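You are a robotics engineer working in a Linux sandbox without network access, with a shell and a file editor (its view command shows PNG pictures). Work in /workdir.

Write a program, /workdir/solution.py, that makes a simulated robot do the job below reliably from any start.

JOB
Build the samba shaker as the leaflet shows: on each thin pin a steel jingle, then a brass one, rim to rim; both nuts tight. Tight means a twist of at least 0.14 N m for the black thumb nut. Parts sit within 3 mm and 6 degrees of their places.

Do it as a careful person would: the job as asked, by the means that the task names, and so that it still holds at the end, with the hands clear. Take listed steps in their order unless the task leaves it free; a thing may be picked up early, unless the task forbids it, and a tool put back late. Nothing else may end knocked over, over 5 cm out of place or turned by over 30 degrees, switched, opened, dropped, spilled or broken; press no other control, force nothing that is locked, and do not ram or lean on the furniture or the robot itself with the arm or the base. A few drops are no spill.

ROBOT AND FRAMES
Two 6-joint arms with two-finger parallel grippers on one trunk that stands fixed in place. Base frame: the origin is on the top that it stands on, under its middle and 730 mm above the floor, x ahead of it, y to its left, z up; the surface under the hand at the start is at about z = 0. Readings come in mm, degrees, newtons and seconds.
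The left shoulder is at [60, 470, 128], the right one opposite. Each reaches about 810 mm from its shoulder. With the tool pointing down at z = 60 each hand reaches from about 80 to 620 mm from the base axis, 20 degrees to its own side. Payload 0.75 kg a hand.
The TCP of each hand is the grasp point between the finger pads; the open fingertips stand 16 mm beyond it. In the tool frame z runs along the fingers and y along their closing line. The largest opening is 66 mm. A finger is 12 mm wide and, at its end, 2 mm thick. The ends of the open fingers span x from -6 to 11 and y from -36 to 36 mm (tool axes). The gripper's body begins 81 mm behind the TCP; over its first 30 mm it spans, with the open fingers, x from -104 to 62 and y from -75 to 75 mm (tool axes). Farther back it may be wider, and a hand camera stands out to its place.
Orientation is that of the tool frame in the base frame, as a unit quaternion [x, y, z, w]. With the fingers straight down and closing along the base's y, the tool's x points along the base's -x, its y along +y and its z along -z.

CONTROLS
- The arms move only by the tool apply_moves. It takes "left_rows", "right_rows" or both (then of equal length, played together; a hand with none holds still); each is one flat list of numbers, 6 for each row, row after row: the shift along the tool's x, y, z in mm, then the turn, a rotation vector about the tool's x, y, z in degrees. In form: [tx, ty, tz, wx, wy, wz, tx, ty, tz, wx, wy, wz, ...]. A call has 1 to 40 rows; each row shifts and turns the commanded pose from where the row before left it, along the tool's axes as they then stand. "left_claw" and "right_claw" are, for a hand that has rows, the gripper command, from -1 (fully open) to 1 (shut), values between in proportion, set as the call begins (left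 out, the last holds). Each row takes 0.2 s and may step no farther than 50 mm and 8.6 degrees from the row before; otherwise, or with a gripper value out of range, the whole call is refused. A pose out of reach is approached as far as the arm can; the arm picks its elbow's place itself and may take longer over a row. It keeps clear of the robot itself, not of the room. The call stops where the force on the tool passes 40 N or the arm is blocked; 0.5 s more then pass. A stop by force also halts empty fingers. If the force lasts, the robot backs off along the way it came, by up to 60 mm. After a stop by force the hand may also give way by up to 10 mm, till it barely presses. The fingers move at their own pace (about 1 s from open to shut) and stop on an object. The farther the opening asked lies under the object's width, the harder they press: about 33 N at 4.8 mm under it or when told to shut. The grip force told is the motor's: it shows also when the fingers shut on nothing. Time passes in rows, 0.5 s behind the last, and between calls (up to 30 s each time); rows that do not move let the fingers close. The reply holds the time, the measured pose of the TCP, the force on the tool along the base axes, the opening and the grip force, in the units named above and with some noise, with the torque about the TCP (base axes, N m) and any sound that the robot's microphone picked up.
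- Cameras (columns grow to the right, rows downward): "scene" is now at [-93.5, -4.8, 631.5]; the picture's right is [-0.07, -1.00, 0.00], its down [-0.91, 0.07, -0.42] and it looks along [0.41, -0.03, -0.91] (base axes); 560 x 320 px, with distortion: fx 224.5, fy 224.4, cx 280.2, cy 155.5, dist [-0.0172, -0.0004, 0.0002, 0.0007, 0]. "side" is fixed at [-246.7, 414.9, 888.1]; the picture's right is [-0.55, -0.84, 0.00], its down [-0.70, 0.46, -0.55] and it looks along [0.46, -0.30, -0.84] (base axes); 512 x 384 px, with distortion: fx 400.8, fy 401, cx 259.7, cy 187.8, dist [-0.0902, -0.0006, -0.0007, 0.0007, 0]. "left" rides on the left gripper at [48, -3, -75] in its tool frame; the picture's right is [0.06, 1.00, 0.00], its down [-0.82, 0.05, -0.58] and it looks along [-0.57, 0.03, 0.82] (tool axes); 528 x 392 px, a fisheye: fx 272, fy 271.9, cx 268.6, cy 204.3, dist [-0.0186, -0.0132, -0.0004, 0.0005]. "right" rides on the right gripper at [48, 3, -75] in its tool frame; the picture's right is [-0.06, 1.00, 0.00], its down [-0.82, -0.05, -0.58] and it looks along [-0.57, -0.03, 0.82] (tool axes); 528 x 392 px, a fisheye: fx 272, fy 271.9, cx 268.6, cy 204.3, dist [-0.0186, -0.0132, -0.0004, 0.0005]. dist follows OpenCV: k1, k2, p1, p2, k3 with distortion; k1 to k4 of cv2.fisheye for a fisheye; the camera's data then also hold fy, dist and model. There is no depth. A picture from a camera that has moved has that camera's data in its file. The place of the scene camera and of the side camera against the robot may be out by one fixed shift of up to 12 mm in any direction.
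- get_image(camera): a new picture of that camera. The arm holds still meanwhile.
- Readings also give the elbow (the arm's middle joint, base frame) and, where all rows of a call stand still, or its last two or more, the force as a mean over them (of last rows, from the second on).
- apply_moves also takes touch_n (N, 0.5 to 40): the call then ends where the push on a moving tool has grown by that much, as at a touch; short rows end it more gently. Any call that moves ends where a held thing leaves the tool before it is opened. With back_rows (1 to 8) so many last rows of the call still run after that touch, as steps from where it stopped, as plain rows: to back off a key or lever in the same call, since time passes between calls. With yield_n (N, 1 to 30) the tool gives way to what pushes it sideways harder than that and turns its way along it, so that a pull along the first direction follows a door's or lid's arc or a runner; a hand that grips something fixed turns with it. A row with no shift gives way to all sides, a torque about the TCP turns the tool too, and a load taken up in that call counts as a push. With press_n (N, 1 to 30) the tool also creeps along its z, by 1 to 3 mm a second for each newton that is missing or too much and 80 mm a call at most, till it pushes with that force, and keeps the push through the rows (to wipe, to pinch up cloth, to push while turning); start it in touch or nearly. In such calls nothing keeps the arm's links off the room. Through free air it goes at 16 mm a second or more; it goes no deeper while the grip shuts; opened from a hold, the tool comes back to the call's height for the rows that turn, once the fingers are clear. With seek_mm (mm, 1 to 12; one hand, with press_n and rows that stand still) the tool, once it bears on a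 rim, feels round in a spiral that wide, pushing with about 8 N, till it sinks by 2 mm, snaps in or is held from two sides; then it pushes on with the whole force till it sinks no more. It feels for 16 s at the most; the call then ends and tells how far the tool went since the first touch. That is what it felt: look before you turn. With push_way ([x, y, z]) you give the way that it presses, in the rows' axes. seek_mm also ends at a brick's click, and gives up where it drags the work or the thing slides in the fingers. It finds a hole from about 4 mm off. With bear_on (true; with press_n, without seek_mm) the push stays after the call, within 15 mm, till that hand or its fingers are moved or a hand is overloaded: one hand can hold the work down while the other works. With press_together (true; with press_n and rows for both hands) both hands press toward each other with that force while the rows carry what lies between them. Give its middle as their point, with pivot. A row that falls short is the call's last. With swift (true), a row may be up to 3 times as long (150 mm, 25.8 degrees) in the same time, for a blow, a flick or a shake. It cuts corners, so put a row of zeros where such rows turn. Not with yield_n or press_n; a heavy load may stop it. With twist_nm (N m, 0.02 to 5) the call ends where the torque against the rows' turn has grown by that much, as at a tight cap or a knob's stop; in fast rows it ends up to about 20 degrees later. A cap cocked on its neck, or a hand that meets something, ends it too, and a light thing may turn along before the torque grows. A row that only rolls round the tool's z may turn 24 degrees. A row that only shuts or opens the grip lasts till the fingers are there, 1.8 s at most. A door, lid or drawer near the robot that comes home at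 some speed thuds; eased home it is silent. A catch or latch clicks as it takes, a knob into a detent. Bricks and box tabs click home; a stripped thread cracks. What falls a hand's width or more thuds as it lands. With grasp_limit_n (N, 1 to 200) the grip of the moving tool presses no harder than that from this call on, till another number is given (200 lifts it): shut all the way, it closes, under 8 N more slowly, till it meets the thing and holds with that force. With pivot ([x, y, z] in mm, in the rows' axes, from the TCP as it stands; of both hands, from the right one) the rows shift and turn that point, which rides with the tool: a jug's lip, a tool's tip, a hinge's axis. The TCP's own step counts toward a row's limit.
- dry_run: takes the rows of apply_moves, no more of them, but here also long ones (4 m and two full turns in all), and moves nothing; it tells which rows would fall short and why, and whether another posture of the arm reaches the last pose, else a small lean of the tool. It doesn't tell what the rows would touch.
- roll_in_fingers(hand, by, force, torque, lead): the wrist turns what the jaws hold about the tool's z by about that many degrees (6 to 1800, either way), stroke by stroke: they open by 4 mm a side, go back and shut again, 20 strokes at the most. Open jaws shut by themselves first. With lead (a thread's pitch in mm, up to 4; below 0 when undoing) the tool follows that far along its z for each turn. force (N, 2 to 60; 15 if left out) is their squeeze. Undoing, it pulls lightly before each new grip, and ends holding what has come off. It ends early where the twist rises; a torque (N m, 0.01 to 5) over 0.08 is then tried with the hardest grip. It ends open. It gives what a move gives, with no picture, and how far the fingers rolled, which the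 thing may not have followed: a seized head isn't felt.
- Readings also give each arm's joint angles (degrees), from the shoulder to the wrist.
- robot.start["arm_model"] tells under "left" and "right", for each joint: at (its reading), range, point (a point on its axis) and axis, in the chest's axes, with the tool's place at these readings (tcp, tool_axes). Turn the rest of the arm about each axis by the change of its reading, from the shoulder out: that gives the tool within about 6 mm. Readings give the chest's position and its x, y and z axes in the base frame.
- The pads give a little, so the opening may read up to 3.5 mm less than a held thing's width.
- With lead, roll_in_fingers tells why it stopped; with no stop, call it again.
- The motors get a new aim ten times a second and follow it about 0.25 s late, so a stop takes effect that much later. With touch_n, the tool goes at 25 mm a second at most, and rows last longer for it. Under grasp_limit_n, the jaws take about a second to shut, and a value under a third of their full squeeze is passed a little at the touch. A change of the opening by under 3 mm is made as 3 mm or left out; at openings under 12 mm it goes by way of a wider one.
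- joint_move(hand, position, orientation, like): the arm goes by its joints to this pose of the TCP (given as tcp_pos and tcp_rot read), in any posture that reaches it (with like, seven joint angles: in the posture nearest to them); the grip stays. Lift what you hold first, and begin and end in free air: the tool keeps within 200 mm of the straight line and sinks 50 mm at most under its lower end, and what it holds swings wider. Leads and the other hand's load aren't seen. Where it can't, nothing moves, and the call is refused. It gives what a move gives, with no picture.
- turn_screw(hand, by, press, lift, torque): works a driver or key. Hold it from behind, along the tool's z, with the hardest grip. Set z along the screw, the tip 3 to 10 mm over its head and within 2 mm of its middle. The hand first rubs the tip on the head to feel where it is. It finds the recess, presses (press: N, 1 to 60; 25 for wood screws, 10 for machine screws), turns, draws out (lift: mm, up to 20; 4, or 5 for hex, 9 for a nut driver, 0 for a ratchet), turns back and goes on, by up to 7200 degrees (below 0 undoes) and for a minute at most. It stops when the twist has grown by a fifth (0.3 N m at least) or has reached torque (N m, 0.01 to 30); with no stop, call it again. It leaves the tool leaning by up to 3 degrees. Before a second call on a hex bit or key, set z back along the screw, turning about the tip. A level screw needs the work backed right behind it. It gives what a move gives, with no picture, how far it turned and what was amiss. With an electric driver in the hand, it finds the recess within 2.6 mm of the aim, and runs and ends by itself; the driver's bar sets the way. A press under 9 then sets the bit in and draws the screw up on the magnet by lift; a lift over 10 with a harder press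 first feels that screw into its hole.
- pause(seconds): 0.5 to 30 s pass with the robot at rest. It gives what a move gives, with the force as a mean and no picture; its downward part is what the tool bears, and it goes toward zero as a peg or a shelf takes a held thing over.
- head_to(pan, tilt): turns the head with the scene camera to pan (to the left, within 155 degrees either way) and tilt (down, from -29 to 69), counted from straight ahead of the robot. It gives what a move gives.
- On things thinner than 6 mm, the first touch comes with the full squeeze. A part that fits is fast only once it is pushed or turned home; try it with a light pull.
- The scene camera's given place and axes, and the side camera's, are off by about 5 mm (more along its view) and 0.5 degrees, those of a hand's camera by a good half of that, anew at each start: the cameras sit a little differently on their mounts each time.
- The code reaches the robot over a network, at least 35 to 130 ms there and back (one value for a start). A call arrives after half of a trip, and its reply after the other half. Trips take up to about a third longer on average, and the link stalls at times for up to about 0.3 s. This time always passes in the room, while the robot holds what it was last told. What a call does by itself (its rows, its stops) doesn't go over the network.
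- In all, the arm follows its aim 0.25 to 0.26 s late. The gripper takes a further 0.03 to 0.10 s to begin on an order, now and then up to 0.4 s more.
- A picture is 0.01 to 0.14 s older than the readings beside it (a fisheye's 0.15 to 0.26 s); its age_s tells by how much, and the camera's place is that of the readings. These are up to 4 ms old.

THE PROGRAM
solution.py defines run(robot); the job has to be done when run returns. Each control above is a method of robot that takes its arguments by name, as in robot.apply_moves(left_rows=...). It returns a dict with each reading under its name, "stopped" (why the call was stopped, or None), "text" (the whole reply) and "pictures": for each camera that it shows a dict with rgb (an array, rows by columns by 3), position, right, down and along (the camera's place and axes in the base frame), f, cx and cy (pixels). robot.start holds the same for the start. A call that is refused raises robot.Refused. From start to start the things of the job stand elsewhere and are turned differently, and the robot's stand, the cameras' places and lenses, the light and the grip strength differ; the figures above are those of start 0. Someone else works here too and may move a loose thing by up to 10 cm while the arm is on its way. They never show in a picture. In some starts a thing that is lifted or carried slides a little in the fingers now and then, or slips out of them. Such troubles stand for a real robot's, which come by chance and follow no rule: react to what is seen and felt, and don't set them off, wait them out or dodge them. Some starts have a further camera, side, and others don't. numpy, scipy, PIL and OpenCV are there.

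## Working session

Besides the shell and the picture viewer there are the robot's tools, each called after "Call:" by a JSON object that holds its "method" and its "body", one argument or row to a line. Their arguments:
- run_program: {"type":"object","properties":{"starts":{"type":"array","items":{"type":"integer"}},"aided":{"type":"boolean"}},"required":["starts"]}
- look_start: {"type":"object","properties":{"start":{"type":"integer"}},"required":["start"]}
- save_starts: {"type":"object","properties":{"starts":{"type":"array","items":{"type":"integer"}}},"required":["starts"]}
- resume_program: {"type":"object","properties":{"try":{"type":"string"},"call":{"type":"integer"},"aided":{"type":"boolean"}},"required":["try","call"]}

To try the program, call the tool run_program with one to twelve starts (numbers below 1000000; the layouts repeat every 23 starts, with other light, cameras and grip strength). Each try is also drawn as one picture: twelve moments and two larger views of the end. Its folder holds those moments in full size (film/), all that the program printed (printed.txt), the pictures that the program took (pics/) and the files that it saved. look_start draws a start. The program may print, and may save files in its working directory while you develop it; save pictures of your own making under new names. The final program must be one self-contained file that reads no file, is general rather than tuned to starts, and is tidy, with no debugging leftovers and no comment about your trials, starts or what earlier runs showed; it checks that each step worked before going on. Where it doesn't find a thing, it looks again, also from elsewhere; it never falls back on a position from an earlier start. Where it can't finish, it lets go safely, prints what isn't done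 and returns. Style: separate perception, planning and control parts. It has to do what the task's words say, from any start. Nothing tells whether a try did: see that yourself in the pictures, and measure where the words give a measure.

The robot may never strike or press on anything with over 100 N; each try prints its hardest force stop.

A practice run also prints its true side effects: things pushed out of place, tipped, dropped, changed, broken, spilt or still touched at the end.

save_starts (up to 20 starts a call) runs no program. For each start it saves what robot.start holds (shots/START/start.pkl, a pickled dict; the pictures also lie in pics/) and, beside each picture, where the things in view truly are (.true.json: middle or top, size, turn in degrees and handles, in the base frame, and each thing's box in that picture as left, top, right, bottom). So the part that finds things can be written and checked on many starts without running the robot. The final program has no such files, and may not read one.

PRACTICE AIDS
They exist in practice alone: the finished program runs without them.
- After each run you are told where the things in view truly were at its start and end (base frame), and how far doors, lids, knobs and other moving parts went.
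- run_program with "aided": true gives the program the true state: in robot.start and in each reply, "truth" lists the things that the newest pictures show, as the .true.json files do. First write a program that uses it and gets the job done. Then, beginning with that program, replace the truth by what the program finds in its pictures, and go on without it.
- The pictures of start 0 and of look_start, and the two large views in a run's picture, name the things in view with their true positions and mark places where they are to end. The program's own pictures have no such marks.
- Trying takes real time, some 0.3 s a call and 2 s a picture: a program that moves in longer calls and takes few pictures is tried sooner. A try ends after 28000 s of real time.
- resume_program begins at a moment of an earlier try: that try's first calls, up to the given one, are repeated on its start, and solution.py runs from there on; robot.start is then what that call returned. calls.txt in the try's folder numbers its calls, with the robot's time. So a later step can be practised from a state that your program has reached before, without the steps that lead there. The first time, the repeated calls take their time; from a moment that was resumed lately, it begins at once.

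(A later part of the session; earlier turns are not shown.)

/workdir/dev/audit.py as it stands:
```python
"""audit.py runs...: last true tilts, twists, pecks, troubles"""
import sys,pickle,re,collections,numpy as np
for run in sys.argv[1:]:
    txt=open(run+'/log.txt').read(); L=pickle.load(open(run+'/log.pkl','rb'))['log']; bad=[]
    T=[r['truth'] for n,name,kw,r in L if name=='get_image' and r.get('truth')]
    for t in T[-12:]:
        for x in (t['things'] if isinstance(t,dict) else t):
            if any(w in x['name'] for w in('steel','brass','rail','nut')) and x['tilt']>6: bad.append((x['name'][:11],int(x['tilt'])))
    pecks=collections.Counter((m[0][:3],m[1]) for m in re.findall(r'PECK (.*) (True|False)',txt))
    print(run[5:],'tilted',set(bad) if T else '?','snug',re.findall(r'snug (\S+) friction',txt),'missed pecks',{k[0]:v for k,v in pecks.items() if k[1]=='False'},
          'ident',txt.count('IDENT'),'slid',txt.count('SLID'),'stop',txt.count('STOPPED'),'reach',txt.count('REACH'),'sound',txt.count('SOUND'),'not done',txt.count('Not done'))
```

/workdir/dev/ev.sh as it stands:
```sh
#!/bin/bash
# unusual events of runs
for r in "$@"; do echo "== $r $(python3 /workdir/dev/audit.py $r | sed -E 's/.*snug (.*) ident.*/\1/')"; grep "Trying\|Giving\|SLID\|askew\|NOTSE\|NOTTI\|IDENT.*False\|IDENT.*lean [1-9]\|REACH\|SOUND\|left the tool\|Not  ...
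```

```bash
cd /workdir; ls; ls runs | tail -15; wc -l src/*.py; dev/ev.sh runs/028_* 2>&1 | head -150
```

```text
__pycache__
dev
pics
runs
shots
solution.py
src
src_bak1
src_bak2
src_bak3
src_bak4
src_bak5
src_bak6
start0
view
027_start109
027_start110
027_start111
028_start112
028_start113
028_start114
028_start115
028_start116
028_start117
028_start118
028_start119
028_start120
028_start121
028_start122
028_start127
    93 src/a_geom.py
   347 src/b_picture.py
   278 src/c_things.py
   319 src/d_world.py
   323 src/e_plan.py
   245 src/f_arm.py
   453 src/g_bench.py
   149 src/h_job.py
  2207 total
== runs/028_start112 ['0.28', '0.27'] missed pecks {'thu': 2}
[416] ! Trying again: the rail is not where it was
== runs/028_start113 ['0.26', '0.26'] missed pecks {'ste': 3, 'spa': 1}
[166] SLID 0.48 0.69
== runs/028_start114 ['0.25', '0.25'] missed pecks {'thu': 7}
== runs/028_start115 ['0.29', '0.27'] missed pecks {}
[551] REACH ["ut of reach, approached as far as the arm can: row 4 (row 4: the arm would meet the robot's body
[551] ! Trying again: the left arm has fallen short of its aim
== runs/028_start116 ['0.27', '0.26'] missed pecks {'thu': 7}
== runs/028_start117 ['0.26', '0.29'] missed pecks {'ste': 3}
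[118] STOPPED apply_moves stopped in row 10 (left hand): the held thing left the tool; the commanded pose is n
[137] IDENT steel jingle True [ 257.6 -105.2 3.5] lean 180 | 0.94@178 0.50@6 0.42@27 | 
[151] askew 0.01 0.04
[179] ! Trying again: the steel jingle is not where it was
[518] REACH ["ut of reach, approached as far as the arm can: row 4 (row 4: the arm would meet the robot's body
[518] ! Trying again: the left arm has fallen short of its aim
[530] REACH ["ut of reach, approached as far as the arm can: row 4 (row 4: the arm would meet the robot's body
[530] ! Trying again: the left arm has fallen short of its aim
[542] REACH ["ut of reach, approached as far as the arm can: row 2 (row 2: the arm would meet the robot's body
[542] ! Trying again: the left arm has fallen short of its aim
== runs/028_start118 ['0.25', '0.27'] missed pecks {'thu': 10}
[559] ! Trying again: the thumb nut at -135 mm along the frame doesn't go on
== runs/028_start119 ['0.21'] missed pecks {}
[610] REACH ["ut of reach, approached as far as the arm can: row 3 (row 3: the arm would meet the robot's body
[610] ! Trying again: the right arm has fallen short of its aim
[619] REACH ["ut of reach, approached as far as the arm can: row 3 (row 3: the arm would meet the robot's body
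[619] ! Trying again: the right arm has fallen short of its aim
[628] REACH ["ut of reach, approached as far as the arm can: row 3 (row 3: the arm would meet the robot's body
[628] ! Trying again: the right arm has fallen short of its aim
[637] REACH ["ut of reach, approached as far as the arm can: row 3 (row 3: the arm would meet the robot's body
[637] ! Trying again: the right arm has fallen short of its aim
[646] REACH ["ut of reach, approached as far as the arm can: row 3 (row 3: the arm would meet the robot's body
[646] ! Trying again: the right arm has fallen short of its aim
[655] REACH ["ut of reach, approached as far as the arm can: row 3 (row 3: the arm would meet the robot's body
[655] ! Trying again: the right arm has fallen short of its aim
[664] REACH ["ut of reach, approached as far as the arm can: row 3 (row 3: the arm would meet the robot's body
[664] ! Trying again: the right arm has fallen short of its aim
[673] REACH ["ut of reach, approached as far as the arm can: row 3 (row 3: the arm would meet the robot's body
[673] ! Trying again: the right arm has fallen short of its aim
[682] REACH ["ut of reach, approached as far as the arm can: row 3 (row 3: the arm would meet the robot's body
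[682] ! Trying again: the right arm has fallen short of its aim
[691] REACH ["ut of reach, approached as far as the arm can: row 3 (row 3: the arm would meet the robot's body
[691] ! Trying again: the right arm has fallen short of its aim
[700] REACH ["ut of reach, approached as far as the arm can: row 3 (row 3: the arm would meet the robot's body
[700] ! Trying again: the right arm has fallen short of its aim
[709] REACH ["ut of reach, approached as far as the arm can: row 3 (row 3: the arm would meet the robot's body
[709] ! Trying again: the right arm has fallen short of its aim
[718] REACH ["ut of reach, approached as far as the arm can: row 3 (row 3: the arm would meet the robot's body
[718] ! Trying again: the right arm has fallen short of its aim
[727] REACH ["ut of reach, approached as far as the arm can: row 3 (row 3: the arm would meet the robot's body
[727] ! Trying again: the right arm has fallen short of its aim
[727] ! Giving up: the thumb nut at +135 mm along the frame could not be fitted
[732] - Not done: the thumb nut at +135 mm along the frame
== runs/028_start120 ['0.30', '0.28'] missed pecks {'thu': 1}
[516] ! Trying again: the rail has slipped out
== runs/028_start121 ['0.27', '0.27'] missed pecks {'bra': 1, 'thu': 1}
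== runs/028_start122 ['0.23', '0.25'] missed pecks {}
[456] ! Trying again: the fingers have missed the rail
== runs/028_start127 ['0.27', '0.24'] missed pecks {}
[272] ! Trying again: the frame is not where it was
[307] ! Trying again: the spacer is not where it was
[442] ! Trying again: the frame is not where it was
[447] SLID 0.63 0.83
[447] ! Trying again: the frame is not where it was
[456] ! Trying again: the rail has slipped out
```

```bash
cd /workdir; cat src/e_plan.py
```

```text
# ======================================================================================
# PLANNING: grasps, clearances and routes
# ======================================================================================

TOOL_DOWN = np.diag([-1.0, 1.0, -1.0])
REACH = 586.0
MAST = np.array([-55.0, 0.0])
CLEAR_HEIGHT = 84.0
TILTS = np.radians([0, 7, 13, 19, 25])
ALL_TILTS = np.radians(np.arange(-180, 180, 5))


class Grip:
    """Where a kind of part is gripped: at which height, by which point of the tool, and how wide."""

    def __init__(self, height, tool_point, width, opening):
        self.height, self.tool_point = height, np.array(tool_point, float)
        self.width, self.opening = width, opening


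GRIPS = {STEEL: Grip(4.5, (3.5, 0, 10.5), 46, 60), BRASS: Grip(2.5, (3.5, 0, 10.7), 46, 60),
         SPACER: Grip(21, (3.5, 0, 9), 16, 34), RAIL: Grip(5, (4, 0, 12.5), 36, 54),
         NUT: Grip(14.5, (0, 0, 10), 22, 40), FRAME: Grip(10, (4, 0, 10), 28, 48)}


def tool_pose(point, heading, tilt=0.0, tool_point=(0, 0, 0)):
    """The tool over a point, its camera looking along heading and its fingers leaning that way."""
    rotation = turn(UP * heading) @ turn((0, -tilt, 0)) @ TOOL_DOWN
    return pose(point - rotation @ tool_point, rotation)


def heading_of(tool):
    return float(np.arctan2(tool[1, 1], tool[0, 1]) - np.pi / 2)


def grasp_pose(kind, where, heading, tilt, floor=0.0):
    """The tool's pose for gripping a part, with the fingertips just off a floor at the lowest.

    Heading and tilt count in the part's own frame."""
    grip = GRIPS[kind]
    tool = where @ tool_pose(UP * grip.height, heading, tilt, grip.tool_point)
    lowest = place(tool, [(x, y * grip.opening, FINGERTIP) for x in (-1, 9) for y in (-0.5, 0.5)])[:, 2].min()
    return shifted(tool, UP * max(0, floor + 1.2 - lowest))


def backed_off(tool, distance):
    """The tool drawn up from a grasp as steeply as it can be without moving along its closing line."""
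    return shifted(tool, unit(UP - tool[2, 1] * tool[:3, 1]) * distance)


HAND_CORNERS = np.array([(x, y, -81) for x in (-45, 45) for y in (-75, 75)] + [(-104, y, -81) for y in (-30, 30)]
                        + [(68, y, -68) for y in (-22, 22)] + [(x, 0, -150) for x in (-104, 68)])


def hand_points(opening):
    """Points on the surface of the fingers, the gripper's body and the wrist, in the tool frame."""
    points = []
    for back in (0, 4, 9, 15, 22, 30, 38, 47, 57, 68, 80):
        for x in np.linspace(-1 - 0.35 * back, 9 + 0.19 * back, 3 + back // 20):
            for y in opening / 2 + np.linspace(0, 2 + 0.45 * back, 2 + back // 20):
                points += [(x, y, FINGERTIP - back), (x, -y, FINGERTIP - back)]
    for z in (-81, -111):
        points += [(x, y, z) for x in np.linspace(-45, 45, 4) for y in np.linspace(-75, 75, 7)]
        points += [(x, y, z) for x in (-104, -75, 64) for y in (-30, 0, 30)]
    points += [(68, y, -68) for y in (-22, 0, 22)]
    return np.vstack([points, lathe((50, -150), (45, -210))[::6]])


class Room:
    """What stands in the hands' way, as convex bodies that reach down to the table."""

    NORMALS = unit(np.vstack([lathe((1, 0))[::3], lathe((1, 0.51), (1, -0.3))[::6], [UP]]))
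    ROBOT = ([foot.vertices for foot in ROBOT_FEET] + [np.vstack([lathe((28, 0)), lathe((28, 560)) - (170, 0, 0)])]
             + [lathe((80, 0), (80, 150)) + (60, y, 0) for y in (-470, 470)])

    def __init__(self, things):
        bodies = [(np.eye(4), vertices) for vertices in self.ROBOT]
        for thing in things:
            kind, where = thing.kind, thing.pose
            if kind.period:
                bodies += [(where, shape.vertices) for shape in kind.shapes + kind.extras]
            else:
                bodies.append((np.eye(4), place(where, kind.body)))
        self.bodies = [(inverse(where), (vertices @ self.NORMALS.T).max(0)) for where, vertices in bodies]

    def clearance(self, points):
        """The least distance of each set of points (the last but one axis) from everything."""
        least = np.full(points.shape[:-2], 99.0)
        flat = points.reshape(-1, 3)
        middle = flat.mean(0)
        radius = np.linalg.norm(flat - middle, axis=1).max()
        for local, extents in self.bodies:
            if (place(local, middle) @ self.NORMALS.T - extents).max() < radius + 30:
                least = np.minimum(least, (place(local, points) @ self.NORMALS.T - extents).max(-1).min(-1))
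        return least


def within_reach(chain, tool):
    """Whether the wrist is neither too far nor too near, and the forearm keeps off the mast."""
    span = place(tool, (0, 0, -chain.WRIST)) - chain.shoulder
    to_mast = MAST - chain.shoulder[:2]
    passing = span[:2] * np.clip(to_mast @ span[:2] / (span[:2] @ span[:2]), 0, 1)
    return np.linalg.norm(span) < REACH and np.hypot(*span[:2]) > 105 and np.linalg.norm(to_mast - passing) > 92


def reined_in(chain, tool, reach=REACH + 10):
    """The tool drawn toward the shoulder as far as the arm's length asks for."""
    span = place(tool, (0, 0, -chain.WRIST)) - chain.shoulder
    longest = np.sqrt(max(reach ** 2 - span[2] ** 2, 200 ** 2))
    return shifted(tool, span * (1, 1, 0) * min(0, longest / np.hypot(*span[:2]) - 1))


def drawn_clear(chain, room, tool):
    """The nearest pose toward the shoulder at which an open hand is in reach and clear of everything."""
    inward = (chain.shoulder - tool[:3, 3]) * (1, 1, 0)
    options = [shifted(tool, unit(inward) * pull) for pull in np.arange(0, max(np.linalg.norm(inward) - 170, 1), 15)]
    return next((option for option in options if within_reach(chain, option)
                 and room.clearance(place(option, hand_points(66))) > 10), options[-1])


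def outward(chain, point):
    """The heading from an arm's shoulder to a point."""
    return float(np.arctan2(*(point - chain.shoulder)[1::-1]))


def carry_pose(tool, kind=None, hold=None):
    """The pose straight over a tool pose at which the hand and its load clear everything."""
    lowest = place(tool, np.vstack([HAND_CORNERS, (4, 0, FINGERTIP + 3)]))[:, 2].min()
    if kind is not None:
        lowest = min(lowest, place(tool @ hold, kind.body)[:, 2].min())
    return shifted(tool, UP * max(0, CLEAR_HEIGHT - lowest))


def best_grasp(chain, room, kind, where, tilt, opening, floor=0.0, overlap=3.0):
    """The cost and heading of the best way to hold a part at a place; the cost may be infinite.

    The fingers may have to edge other things aside by `overlap` at the most."""
    natural, options = outward(chain, where[:3, 3]), []
    for heading in np.radians(np.arange(0, 360, 180 if kind.period else 15)):
        tool = grasp_pose(kind, where, heading, tilt, floor)
        roll = abs(wrapped(heading_of(tool) - natural))
        if roll < 2.6 and abs(tool[2, 1]) < 0.55 and place(tool, HAND_CORNERS)[:, 2].min() > 7:
            if within_reach(chain, carry_pose(tool, kind, inverse(tool) @ where)):
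                options.append((roll + (angle_between(tool[:3, 2], -UP) / 18) ** 2 + 25 * tool[2, 1] ** 2, heading, tool))
    if options:
        points = hand_points(opening)
        gaps = room.clearance(np.array([place(tool, points) for _, _, tool in options]))
        costs = np.array([option[0] for option in options]) + 0.15 * np.maximum(0, 9 - gaps) ** 2
        for index in (i for i in np.argsort(costs) if gaps[i] > -overlap):
            _, heading, tool = options[index]
            if all(chain.attains(chain.posture(p), p, 0.1) for p in (tool, carry_pose(tool))):
                return costs[index], heading
    return np.inf, 0.0


def plan_lookout(chain, room, tool, frame):
    """The tool rolled about its axis so that the frame's bar runs across the camera's picture."""
    def cost(option):
        heading = heading_of(option)
        roll = abs(wrapped(heading - outward(chain, tool[:3, 3])))
        gap = room.clearance(place(option, hand_points(46)))
        return (3 * abs(np.cos(heading - yaw_of(frame))) + 0.5 * np.linalg.norm(step_between(tool, option))
                + 0.15 * max(0, 12 - gap) ** 2 + 10 * (roll > 2.6))

    return min((tool @ flat_pose(0, 0, angle) for angle in np.radians(np.arange(-120, 121, 10))), key=cost)


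def plan_sweep(chain, room, where):
    """The headings between which the hand can roll round a nut, clockwise from the first."""
    headings = outward(chain, where[:3, 3]) + np.radians(np.arange(150, -151, -10))
    where = pose(where[:3, 3])
    gaps = room.clearance(np.array([place(grasp_pose(NUT, where, h, 0), hand_points(36)) for h in headings]))
    runs = [list(run) for free, run in itertools.groupby(range(len(gaps)), lambda i: gaps[i] > min(4, gaps.max() - 1))
            if free]
    widest = max(runs, key=len)
    return headings[widest[0]], headings[widest[-1]]


def plan_roles(arms, room, nut, handle):
    """Which arm turns a nut and which holds the frame by a handle, with that grasp's tilt; None if they can't."""
    options = [(best_grasp(holder.chain, room, FRAME, handle, tilt, GRIPS[FRAME].opening)[0]
                + np.linalg.norm(nut[:3, 3] - driver.chain.shoulder) / 50, driver, holder, tilt)
               for (driver, holder), tilt in itertools.product(itertools.permutations(arms), TILTS)
               if within_reach(driver.chain, carry_pose(grasp_pose(NUT, nut, 0, 0)))]
    best = min(options, key=lambda option: option[0], default=(np.inf,))
    return best[1:] if best[0] < np.inf else None


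def plan_viewpoints(chain, spot):
    """Poses from which a hand's camera sees a spot from three sides and from above."""
    natural = outward(chain, spot[:3, 3])
    span = max(np.linalg.norm((spot[:3, 3] - chain.shoulder)[:2]), 220)
    over = place(flat_pose(*chain.shoulder[:2], natural), (span, 0, CLEAR_HEIGHT + 22))
    return [tool_pose(over, natural + side, tool_point=(-short, 0, 0))
            for side, short in ((-1.3, 60), (-0.3, 60), (0.5, 0), (1.3, 60))]


class Transfer:
    """One arm's way of taking a part from one place to another: its seat, or a spot on the table."""

    def __init__(self, cost=np.inf, arm=None, tilt=0.0, take=0.0, give=0.0, spot=None, opening=66.0):
        self.cost, self.arm, self.tilt, self.spot, self.opening = cost, arm, tilt, spot, opening
        self.take_heading, self.give_heading = take, give


def held_pose(transfer, where):
    """The tool's pose that brings the held part to a pose."""
    hold, tool = transfer.arm.hold, tool_pose(np.zeros(3), transfer.give_heading, transfer.tilt)
    rotation = turn_onto((tool @ hold)[:3, 2], UP) @ tool[:3, :3]
    if transfer.arm.load.kind.period:
        rotation = turn(UP * wrapped(-yaw_of(rotation @ hold[:3, :3]), np.pi)) @ rotation
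    return where @ pose(-rotation @ hold[:3, 3], rotation)


def free_spots(room, kind, yaw, arms, count):
    """The poses on the table that best leave room round a part and suit the arms, each with its cost."""
    spots = np.mgrid[70:480:25, -425:426:25, 0:1].reshape(3, -1).T.astype(float)
    body = lathe((kind.width / 2, 1), (kind.width / 2, kind.height))[::4]
    body = np.vstack([body + (x, 0, 0) for x in np.linspace(-0.5, 0.5, 7) * (kind.length - kind.width)])
    gaps = room.clearance(spots[:, None] + place(flat_pose(0, 0, yaw), body))
    spans = np.max([np.linalg.norm(spots - arm.chain.shoulder * (1, 1, 0), axis=1) for arm in arms], 0)
    ranks = np.maximum(abs(spans - 380), 60) + 4 * np.maximum(0, 35 - gaps) - 0.7 * gaps
    return [(flat_pose(*spots[i, :2], yaw), 0.1 * max(0, 30 - gaps[i])) for i in np.argsort(ranks)[:count] if gaps[i] > 10]


class TransferPlanner:
    """The ways of bringing one part nearer to a target."""

    def __init__(self, arms, room, part, target):
        self.arms, self.room, self.part, self.kind, self.target = arms, room, part, part.kind, target
        self.grip = GRIPS[self.kind]

    def taking(self, arm, source, floor, tilt):
        """The cost, heading and opening of the best grasp; those like the ones that have failed cost more.

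        A part that is hemmed in is taken with the fingers barely open, even if they brush its neighbours."""
        best = (np.inf, 0.0, 0.0)
        for opening, overlap, risk in ((self.grip.opening, 3, 0), (self.grip.width + 7, 9, 6)):
            if risk < best[0]:
                cost, heading = best_grasp(arm.chain, self.room, self.kind, source, tilt, opening, floor, overlap)
                best = min(best, (cost + risk, heading, opening))
        failures = sum(t.arm is arm and abs(t.tilt - tilt) < 0.15 for t in self.part.failed_grasps)
        return best[0] + 6 * failures ** 2, *best[1:]

    def cheapest(self, goals, tilts, start=None):
        """The best transfer from the part's place, or another start, to one of some poses with a cost of their own."""
        best = Transfer()
        source, floor = (self.part.pose, self.part.floor) if start is None else (start, 0.0)
        for arm, tilt in itertools.product(self.arms, tilts):
            taking, take, opening = self.taking(arm, source, floor, tilt)
            for goal, cost in goals:
                cost += taking + sum(np.linalg.norm(p[:3, 3] - arm.chain.shoulder) for p in (source, goal)) / 400
                if cost < best.cost:
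                    giving, give = best_grasp(arm.chain, self.room, self.kind, goal, tilt, self.grip.width + 8)
                    if cost + giving < best.cost:
                        best = Transfer(cost + giving, arm, tilt, take, give, goal, opening)
        return best

    def mounting(self):
        """Takes the part straight to its seat."""
        transfer = self.cheapest([(self.target, 0)], TILTS)
        transfer.spot = None
        return transfer

    def relay(self):
        """Stands the part upright on a spot of the table from which it can be mounted."""
        spots = [entry for users in [self.arms] + [[arm] for arm in self.arms]
                 for entry in free_spots(self.room, self.kind, yaw_of(self.target), users, 3 * len(users))]
        goals = [(spot, cost + self.cheapest([(self.target, 0)], TILTS, spot).cost) for spot, cost in spots]
        return self.cheapest(goals, TILTS if self.part.pose[2, 2] > 0.99 else ALL_TILTS)

    def tipping(self):
        """Lays a fallen part on its side, with room to right it; a jingle is let go on edge and tips over."""
        if self.part.pose[2, 2] > 0.7:
            return Transfer()
        lean, heights = (np.radians(65), (45, 58)) if self.kind in PEG_LEVELS else (np.pi / 2, (self.kind.width / 2,))
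        goals = [(pose(spot[:3, 3] + UP * height, leaning(outward(arm.chain, spot[:3, 3]) + bearing, lean)), cost + height)
                 for arm in self.arms for spot, cost in free_spots(self.room, self.kind, 0, [arm], 3)
                 for bearing, height in itertools.product((-1.3, 1.3), heights)]
        return self.cheapest(goals, ALL_TILTS)


def plan_set_down(arm, room):
    """The tool's pose that puts a held part down where it can be gripped anew, upright if that can be done."""
    kind, tilt, options = arm.load.kind, np.arctan2(-arm.hold[0, 2], -arm.hold[2, 2]), [(np.inf, None)]
    for spot, cost in free_spots(room, kind, yaw_of(arm.load_pose), [arm], 20):
        giving, heading = best_grasp(arm.chain, room, kind, spot, tilt, GRIPS[kind].opening)
        options.append((cost + giving + np.linalg.norm((spot - arm.tool)[:2, 3]) / 200,
                        held_pose(Transfer(arm=arm, tilt=tilt, give=heading), spot)))
        plain = tool_pose(spot[:3, 3], outward(arm.chain, spot[:3, 3]))
        if within_reach(arm.chain, carry_pose(plain)) and not kind.period:
            lowest = min(place(plain @ arm.hold, kind.body)[:, 2].min(), -FINGERTIP - 1)
            options.append((cost + 100, shifted(plain, -UP * lowest)))
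    return min(options, key=lambda option: option[0])[1]


def plan_route(chain, room, start, goal, points):
    """Postures from start to a goal pose, drawn in and raised as far as the room asks for."""
    end = chain.posture(goal)
    first = chain.true_tool(start)
    count = int(max(np.linalg.norm(goal[:3, 3] - first[:3, 3]) / 30, abs(end - start).max() / 0.1,
                    abs(end - start)[[0, 5]].sum() / 0.11, abs(end - start)[0] * 550 / 34)) + 1
    shares = np.arange(1, count + 1) / count
    guesses = [start + share * (end - start) for share in shares]
    best = None
    for pull, lift in ((0, 0), (0, 40), (50, 30), (110, 60)):
        tools = []
        for share, joints in zip(shares, guesses):
            tool, bulge = chain.true_tool(joints), min(1, 3 * share, 3 - 3 * share)
            tool[2, 3] = first[2, 3] + share * (goal[2, 3] - first[2, 3]) + lift * bulge
            inward = (chain.shoulder - tool[:3, 3]) * (1, 1, 0)
            tool = shifted(tool, unit(inward) * bulge * np.clip(np.linalg.norm(inward) - 200, 0, pull))
            tools.append(reined_in(chain, tool) if share < 1 else goal)
        gaps = [room.clearance(place(tool, points)) for tool in tools]
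        score = min(min(gaps), 12)
        if best is None or score > best[0] + 1:
            best = score, tools
        if score >= min(12, gaps[-1] - 1):
            break
    route = [chain.solve(tool, joints, chain.true_tool) for tool, joints in zip(best[1], guesses)]
    return [joints if chain.attains(joints, tool) else guess for joints, tool, guess in zip(route, best[1], guesses)]
```

```bash
cd /workdir; cat src/f_arm.py
```

```text
# ======================================================================================
# CONTROL: one arm, moved in its true pose with the joints' friction made up for
# ======================================================================================


class Mishap(Exception):
    """Something went otherwise than planned; the step can be tried again."""


class FellShort(Mishap):
    """An arm has stopped short of a pose that it can't take."""


class Unfinished(Exception):
    """A step of the job that can't be done."""


class Friction:
    """How far the command has to lead each joint, learnt as the arm moves.

    The lead is a sum of four terms: an offset, the sag under the load, and the play on the side to which
    the joint moves, without and with load. A joint that is to stay is held in the middle of its play."""

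    GUESS = np.radians([[0, 0, 0.28, 0], [0.3, -1.5, 0.12, 0.65], [0.1, -0.8, 0.35, 0.35],
                        [0, 0, 0.15, 0], [-0.05, 0, 0.18, 0], [0, 0, 0.3, 0]])
    SIGMAS = np.radians([[0.15, 0, 0.1, 0], [0.3, 0.3, 0.1, 0.15], [0.3, 0.5, 0.12, 0.15],
                         [0.1, 0, 0.04, 0], [0.1, 0, 0.04, 0], [0.15, 0, 0.1, 0]])
    SCATTER = np.radians([0.08, 0.15, 0.2, 0.12, 0.15, 0.1])

    def __init__(self, chain):
        self.chain, self.values = chain, self.GUESS.copy()
        self.covariance = np.array([np.diag(sigmas ** 2) for sigmas in self.SIGMAS])

    def _terms(self, joints, ways):
        loads = self.chain.load(joints)
        return np.c_[np.ones(6), loads, ways, ways * abs(loads)]

    def lead(self, joints, ways=np.zeros(6)):
        return (self._terms(joints, ways) * self.values).sum(1)

    def learn(self, command, joints, ways, last_step, moved):
        """Takes in where a move in free air has ended; a joint that stuck needs some more lead."""
        terms, miss = self._terms(joints, ways), command - joints - self.lead(joints, ways)
        miss = np.where(abs(moved) < 0.3 * abs(last_step), ways * np.maximum(miss * ways, self.SCATTER), miss)
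        self.covariance[:, 0, 0] += (0.4 * self.SCATTER * abs(ways)) ** 2 + (0.004 * np.linalg.norm(moved[:3])) ** 2
        cross = np.einsum("jab,jb->ja", self.covariance, terms)
        noise = (self.SCATTER + 0.06 * abs(last_step)) ** 2
        gain = cross * (abs(ways) / ((cross * terms).sum(1) + noise))[:, None]
        self.values += gain * np.clip(miss, -0.012, 0.012)[:, None]
        self.covariance -= gain[:, :, None] * cross[:, None]


class Arm:
    SHOULDER = np.eye(6)[1]

    def __init__(self, robot, side, estimate):
        self.robot, self.side, self.estimate = robot, side, estimate
        self.chain = Chain(estimate, robot.start, side)
        self.friction, self.eye = Friction(self.chain), None
        self.load, self.hold, self.first_hold, self.askew = None, None, None, False
        self.note(robot.start)
        self.lose_step()

    def note(self, reply):
        """Takes the readings of a reply."""
        def read(name):
            return reply[f"{self.side}_{name}"]

        self.reading = pose(read("tcp_pos"), Rotation.from_quat(read("tcp_rot")).as_matrix())
        self.joints = self.chain.reconcile(self.reading, np.radians(read("joint angles"))[Chain.JOINTS])
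        self.opening, self.force, self.twist = read("grip_width"), np.array(read("contact_force")), read("moment")[2]
        return reply

    @property
    def tool(self):
        return self.chain.true_tool(self.joints)

    @property
    def load_pose(self):
        return self.tool @ self.hold

    def look(self):
        """A view from the hand's camera, taken once the arm has come to rest."""
        self.note(self.robot.pause(seconds=0.5))
        data = self.robot.get_image(camera=self.side)["pictures"][self.side]
        if self.eye is None:
            self.eye = HandEye(self.estimate, self.chain, self.side, self.reading, data)
        view = self.eye.view(data, self.joints, self.opening)
        if self.load is None and self.opening > 30:
            self.eye.measure_fingers(view, self.opening)
        return view

    def send(self, rows, opening=None, **options):
        options[f"{self.side}_rows"] = [float(v) for row in rows for v in np.r_[row[:3], np.degrees(row[3:])]]
        if opening is not None:
            options[f"{self.side}_claw"] = float(np.clip(1 - opening / 33, -1, 1))
        try:
            reply = self.note(self.robot.apply_moves(**options))
        except self.robot.Refused as refusal:
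            self.lose_step()
            raise Mishap(refusal) from None
        if f"{self.side} hand out of reach" in reply["text"]:
            self.lose_step()
            if np.any(rows):
                raise FellShort(f"the {self.side} arm has fallen short of its aim")
        return reply

    def drive(self, postures, free=True, **options):
        """Moves through postures; `free` tells that nothing is touched on the way."""
        rows, start = [], self.joints
        for last, joints in zip([start] + postures, postures):
            ways = np.sign(joints - last) * (abs(joints - last) > 3e-4)
            command = joints + self.friction.lead(joints, ways)
            step = step_between(self.chain.forward(self.command), self.chain.forward(command))
            count = int(max(np.linalg.norm(step[:3]) / 45, np.linalg.norm(step[3:]) / 0.135)) + 1
            tools = [self.chain.forward(c) for c in np.linspace(self.command, command, count + 1)]
            rows += [step_between(a, b) for a, b in zip(tools, tools[1:])]
            self.command = command
        for first in range(0, len(rows), 40):
            reply = self.send(rows[first:first + 40], **options)
            if reply["stopped"]:
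                self.lose_step()
                raise Mishap(reply["stopped"])
        if free and self.in_step:
            self.friction.learn(self.command, self.joints, ways, joints - last, self.joints - start)
        elif free:
            self.command = self.joints + self.friction.lead(self.joints, ways)

    def lose_step(self):
        """Notes that the robot has changed the commanded pose by itself."""
        self.command, self.in_step = self.joints + self.friction.lead(self.joints), False

    def regain_step(self):
        """Sets the commanded pose anew, in free air."""
        if not self.in_step:
            self.lose_step()
            tool = self.chain.forward(self.command)
            try:
                self.note(self.robot.joint_move(
                    hand=self.side, position=[float(v) for v in tool[:3, 3]],
                    orientation=[float(v) for v in Rotation.from_matrix(tool[:3, :3]).as_quat()]))
                self.in_step = True
            except self.robot.Refused as refusal:
                print(f"The {self.side} arm goes on from where it stands: {refusal}")

    def line(self, goal, pace=25.0, **options):
        """Moves straight to a pose, by about `pace` mm a row."""
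        start, joints, postures = self.tool, self.joints, []
        step = step_between(start, goal)
        count = int(max(np.linalg.norm(step[:3]) / pace, np.linalg.norm(step[3:]) / 0.1)) + 1
        for share in np.arange(1, count + 1) / count:
            joints = self.chain.solve(stepped(start, share * step), joints, self.chain.true_tool)
            postures.append(joints)
        self.follow(postures, goal, **options)

    def follow(self, postures, goal, **options):
        if not self.chain.attains(postures[-1], goal):
            raise FellShort(f"the {self.side} arm doesn't reach that far")
        self.drive(postures, **options)

    def travel(self, room, goal, **options):
        """Rises clear of the things on the table and swings round to a pose."""
        self.rise()
        points = hand_points(self.opening)
        if self.load is not None:
            points = np.vstack([points, place(self.hold, self.load.kind.shape.vertices[::4])])
        self.follow(plan_route(self.chain, room, self.joints, goal, points), goal, **options)

    def rise(self):
        """Lifts the hand and its load clear of everything: straight up, or else by the shoulder alone."""
        above = carry_pose(self.tool, self.load and self.load.kind, self.hold)
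        if above[2, 3] > self.tool[2, 3] + 6:
            try:
                self.line(reined_in(self.chain, above))
            except FellShort:
                self.drive([self.joints - self.SHOULDER * (above[2, 3] - self.tool[2, 3]) / self.span()])
        self.regain_step()

    def span(self):
        return np.linalg.norm((self.tool[:3, 3] - self.chain.shoulder)[:2])

    def poise(self, goal, height):
        """Moves to a place over a goal pose from which the shoulder alone lowers the tool into it."""
        joints = self.chain.solve(goal, self.joints, self.chain.true_tool)
        self.line(self.chain.true_tool(joints - self.SHOULDER * height / self.span()), 12)

    def corrections(self, goal, point, aside, height, yaw):
        """Joint turns that bring a point of the tool to its place in a goal pose close by.

        The sticky elbow is spared, and so is each joint whose share of the miss is within its tolerance."""
        change = self.chain.aim_point(self.joints, point, goal) - self.joints
        span = self.span()
        return change * (abs(change) > (aside / span, height / span, 1, 1, aside / Chain.WRIST, yaw))

    def settle(self, goal, point, aside=0.4, height=np.inf, yaw=0.05, tries=7):
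        """Works a point of the tool onto its place in a goal pose or, with no tolerance of height, over it."""
        for _ in range(tries):
            change = self.corrections(goal, point, aside, height, yaw)
            if not change.any():
                return True
            self.drive([self.joints + change])
        return False

    def dip(self, goal, point, depth, yaw=0.05, patience=1):
        """Lowers a point of the tool through its place in a goal pose and on by `depth`, unless it is held up
        for `patience` steps; each is so short that it presses with a few newtons only. Returns the depth reached."""
        def reached():
            return place(goal, point)[2] - place(self.tool, point)[2]

        stride, stalls = max(3.0, self.span() ** 2 / 41000), 0
        for _ in range(16):
            before = reached()
            if before > depth or stalls == patience:
                break
            change = self.corrections(shifted(goal, -UP * max(0, before)), point, 0.7, np.inf, yaw)
            aim = self.joints + change + self.SHOULDER * (1 + stalls) * stride / self.span()
            self.drive([aim], free=False)
            stalls = stalls + 1 if reached() < before + 0.7 else 0
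        return reached()

    def seek(self, width):
        """Feels round for the hole under a held part that bears on a pin, and pushes it home."""
        self.send([np.zeros(6)] * 2, press_n=4, seek_mm=width, push_way=[float(v) for v in -self.tool[2, :3]])
        self.lose_step()

    def roll(self, angle, pace=0.4, descent=0.0, **options):
        """Rolls the hand about its own axis, by at most `pace` a row; tells whether a twist stopped it."""
        count = int(abs(angle) / pace) + 1
        reply = self.send([np.r_[0, 0, descent, 0, 0, angle] / count] * count, **options)
        lower = self.chain.forward(self.command) @ pose(UP * descent)
        self.command = self.chain.solve(lower, self.command) + angle * self.chain.roll
        if reply["stopped"]:
            self.lose_step()
            if "torque" not in reply["stopped"]:
                raise Mishap(reply["stopped"])
        return bool(reply["stopped"])

    def grips(self, width):
        """Whether the shut fingers stand apart as they do on a thing of that width."""
        return abs(self.opening - width + 1.5) < 3.5

    def set_opening(self, opening, **options):
        self.send([np.zeros(6)], opening, **options)
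```

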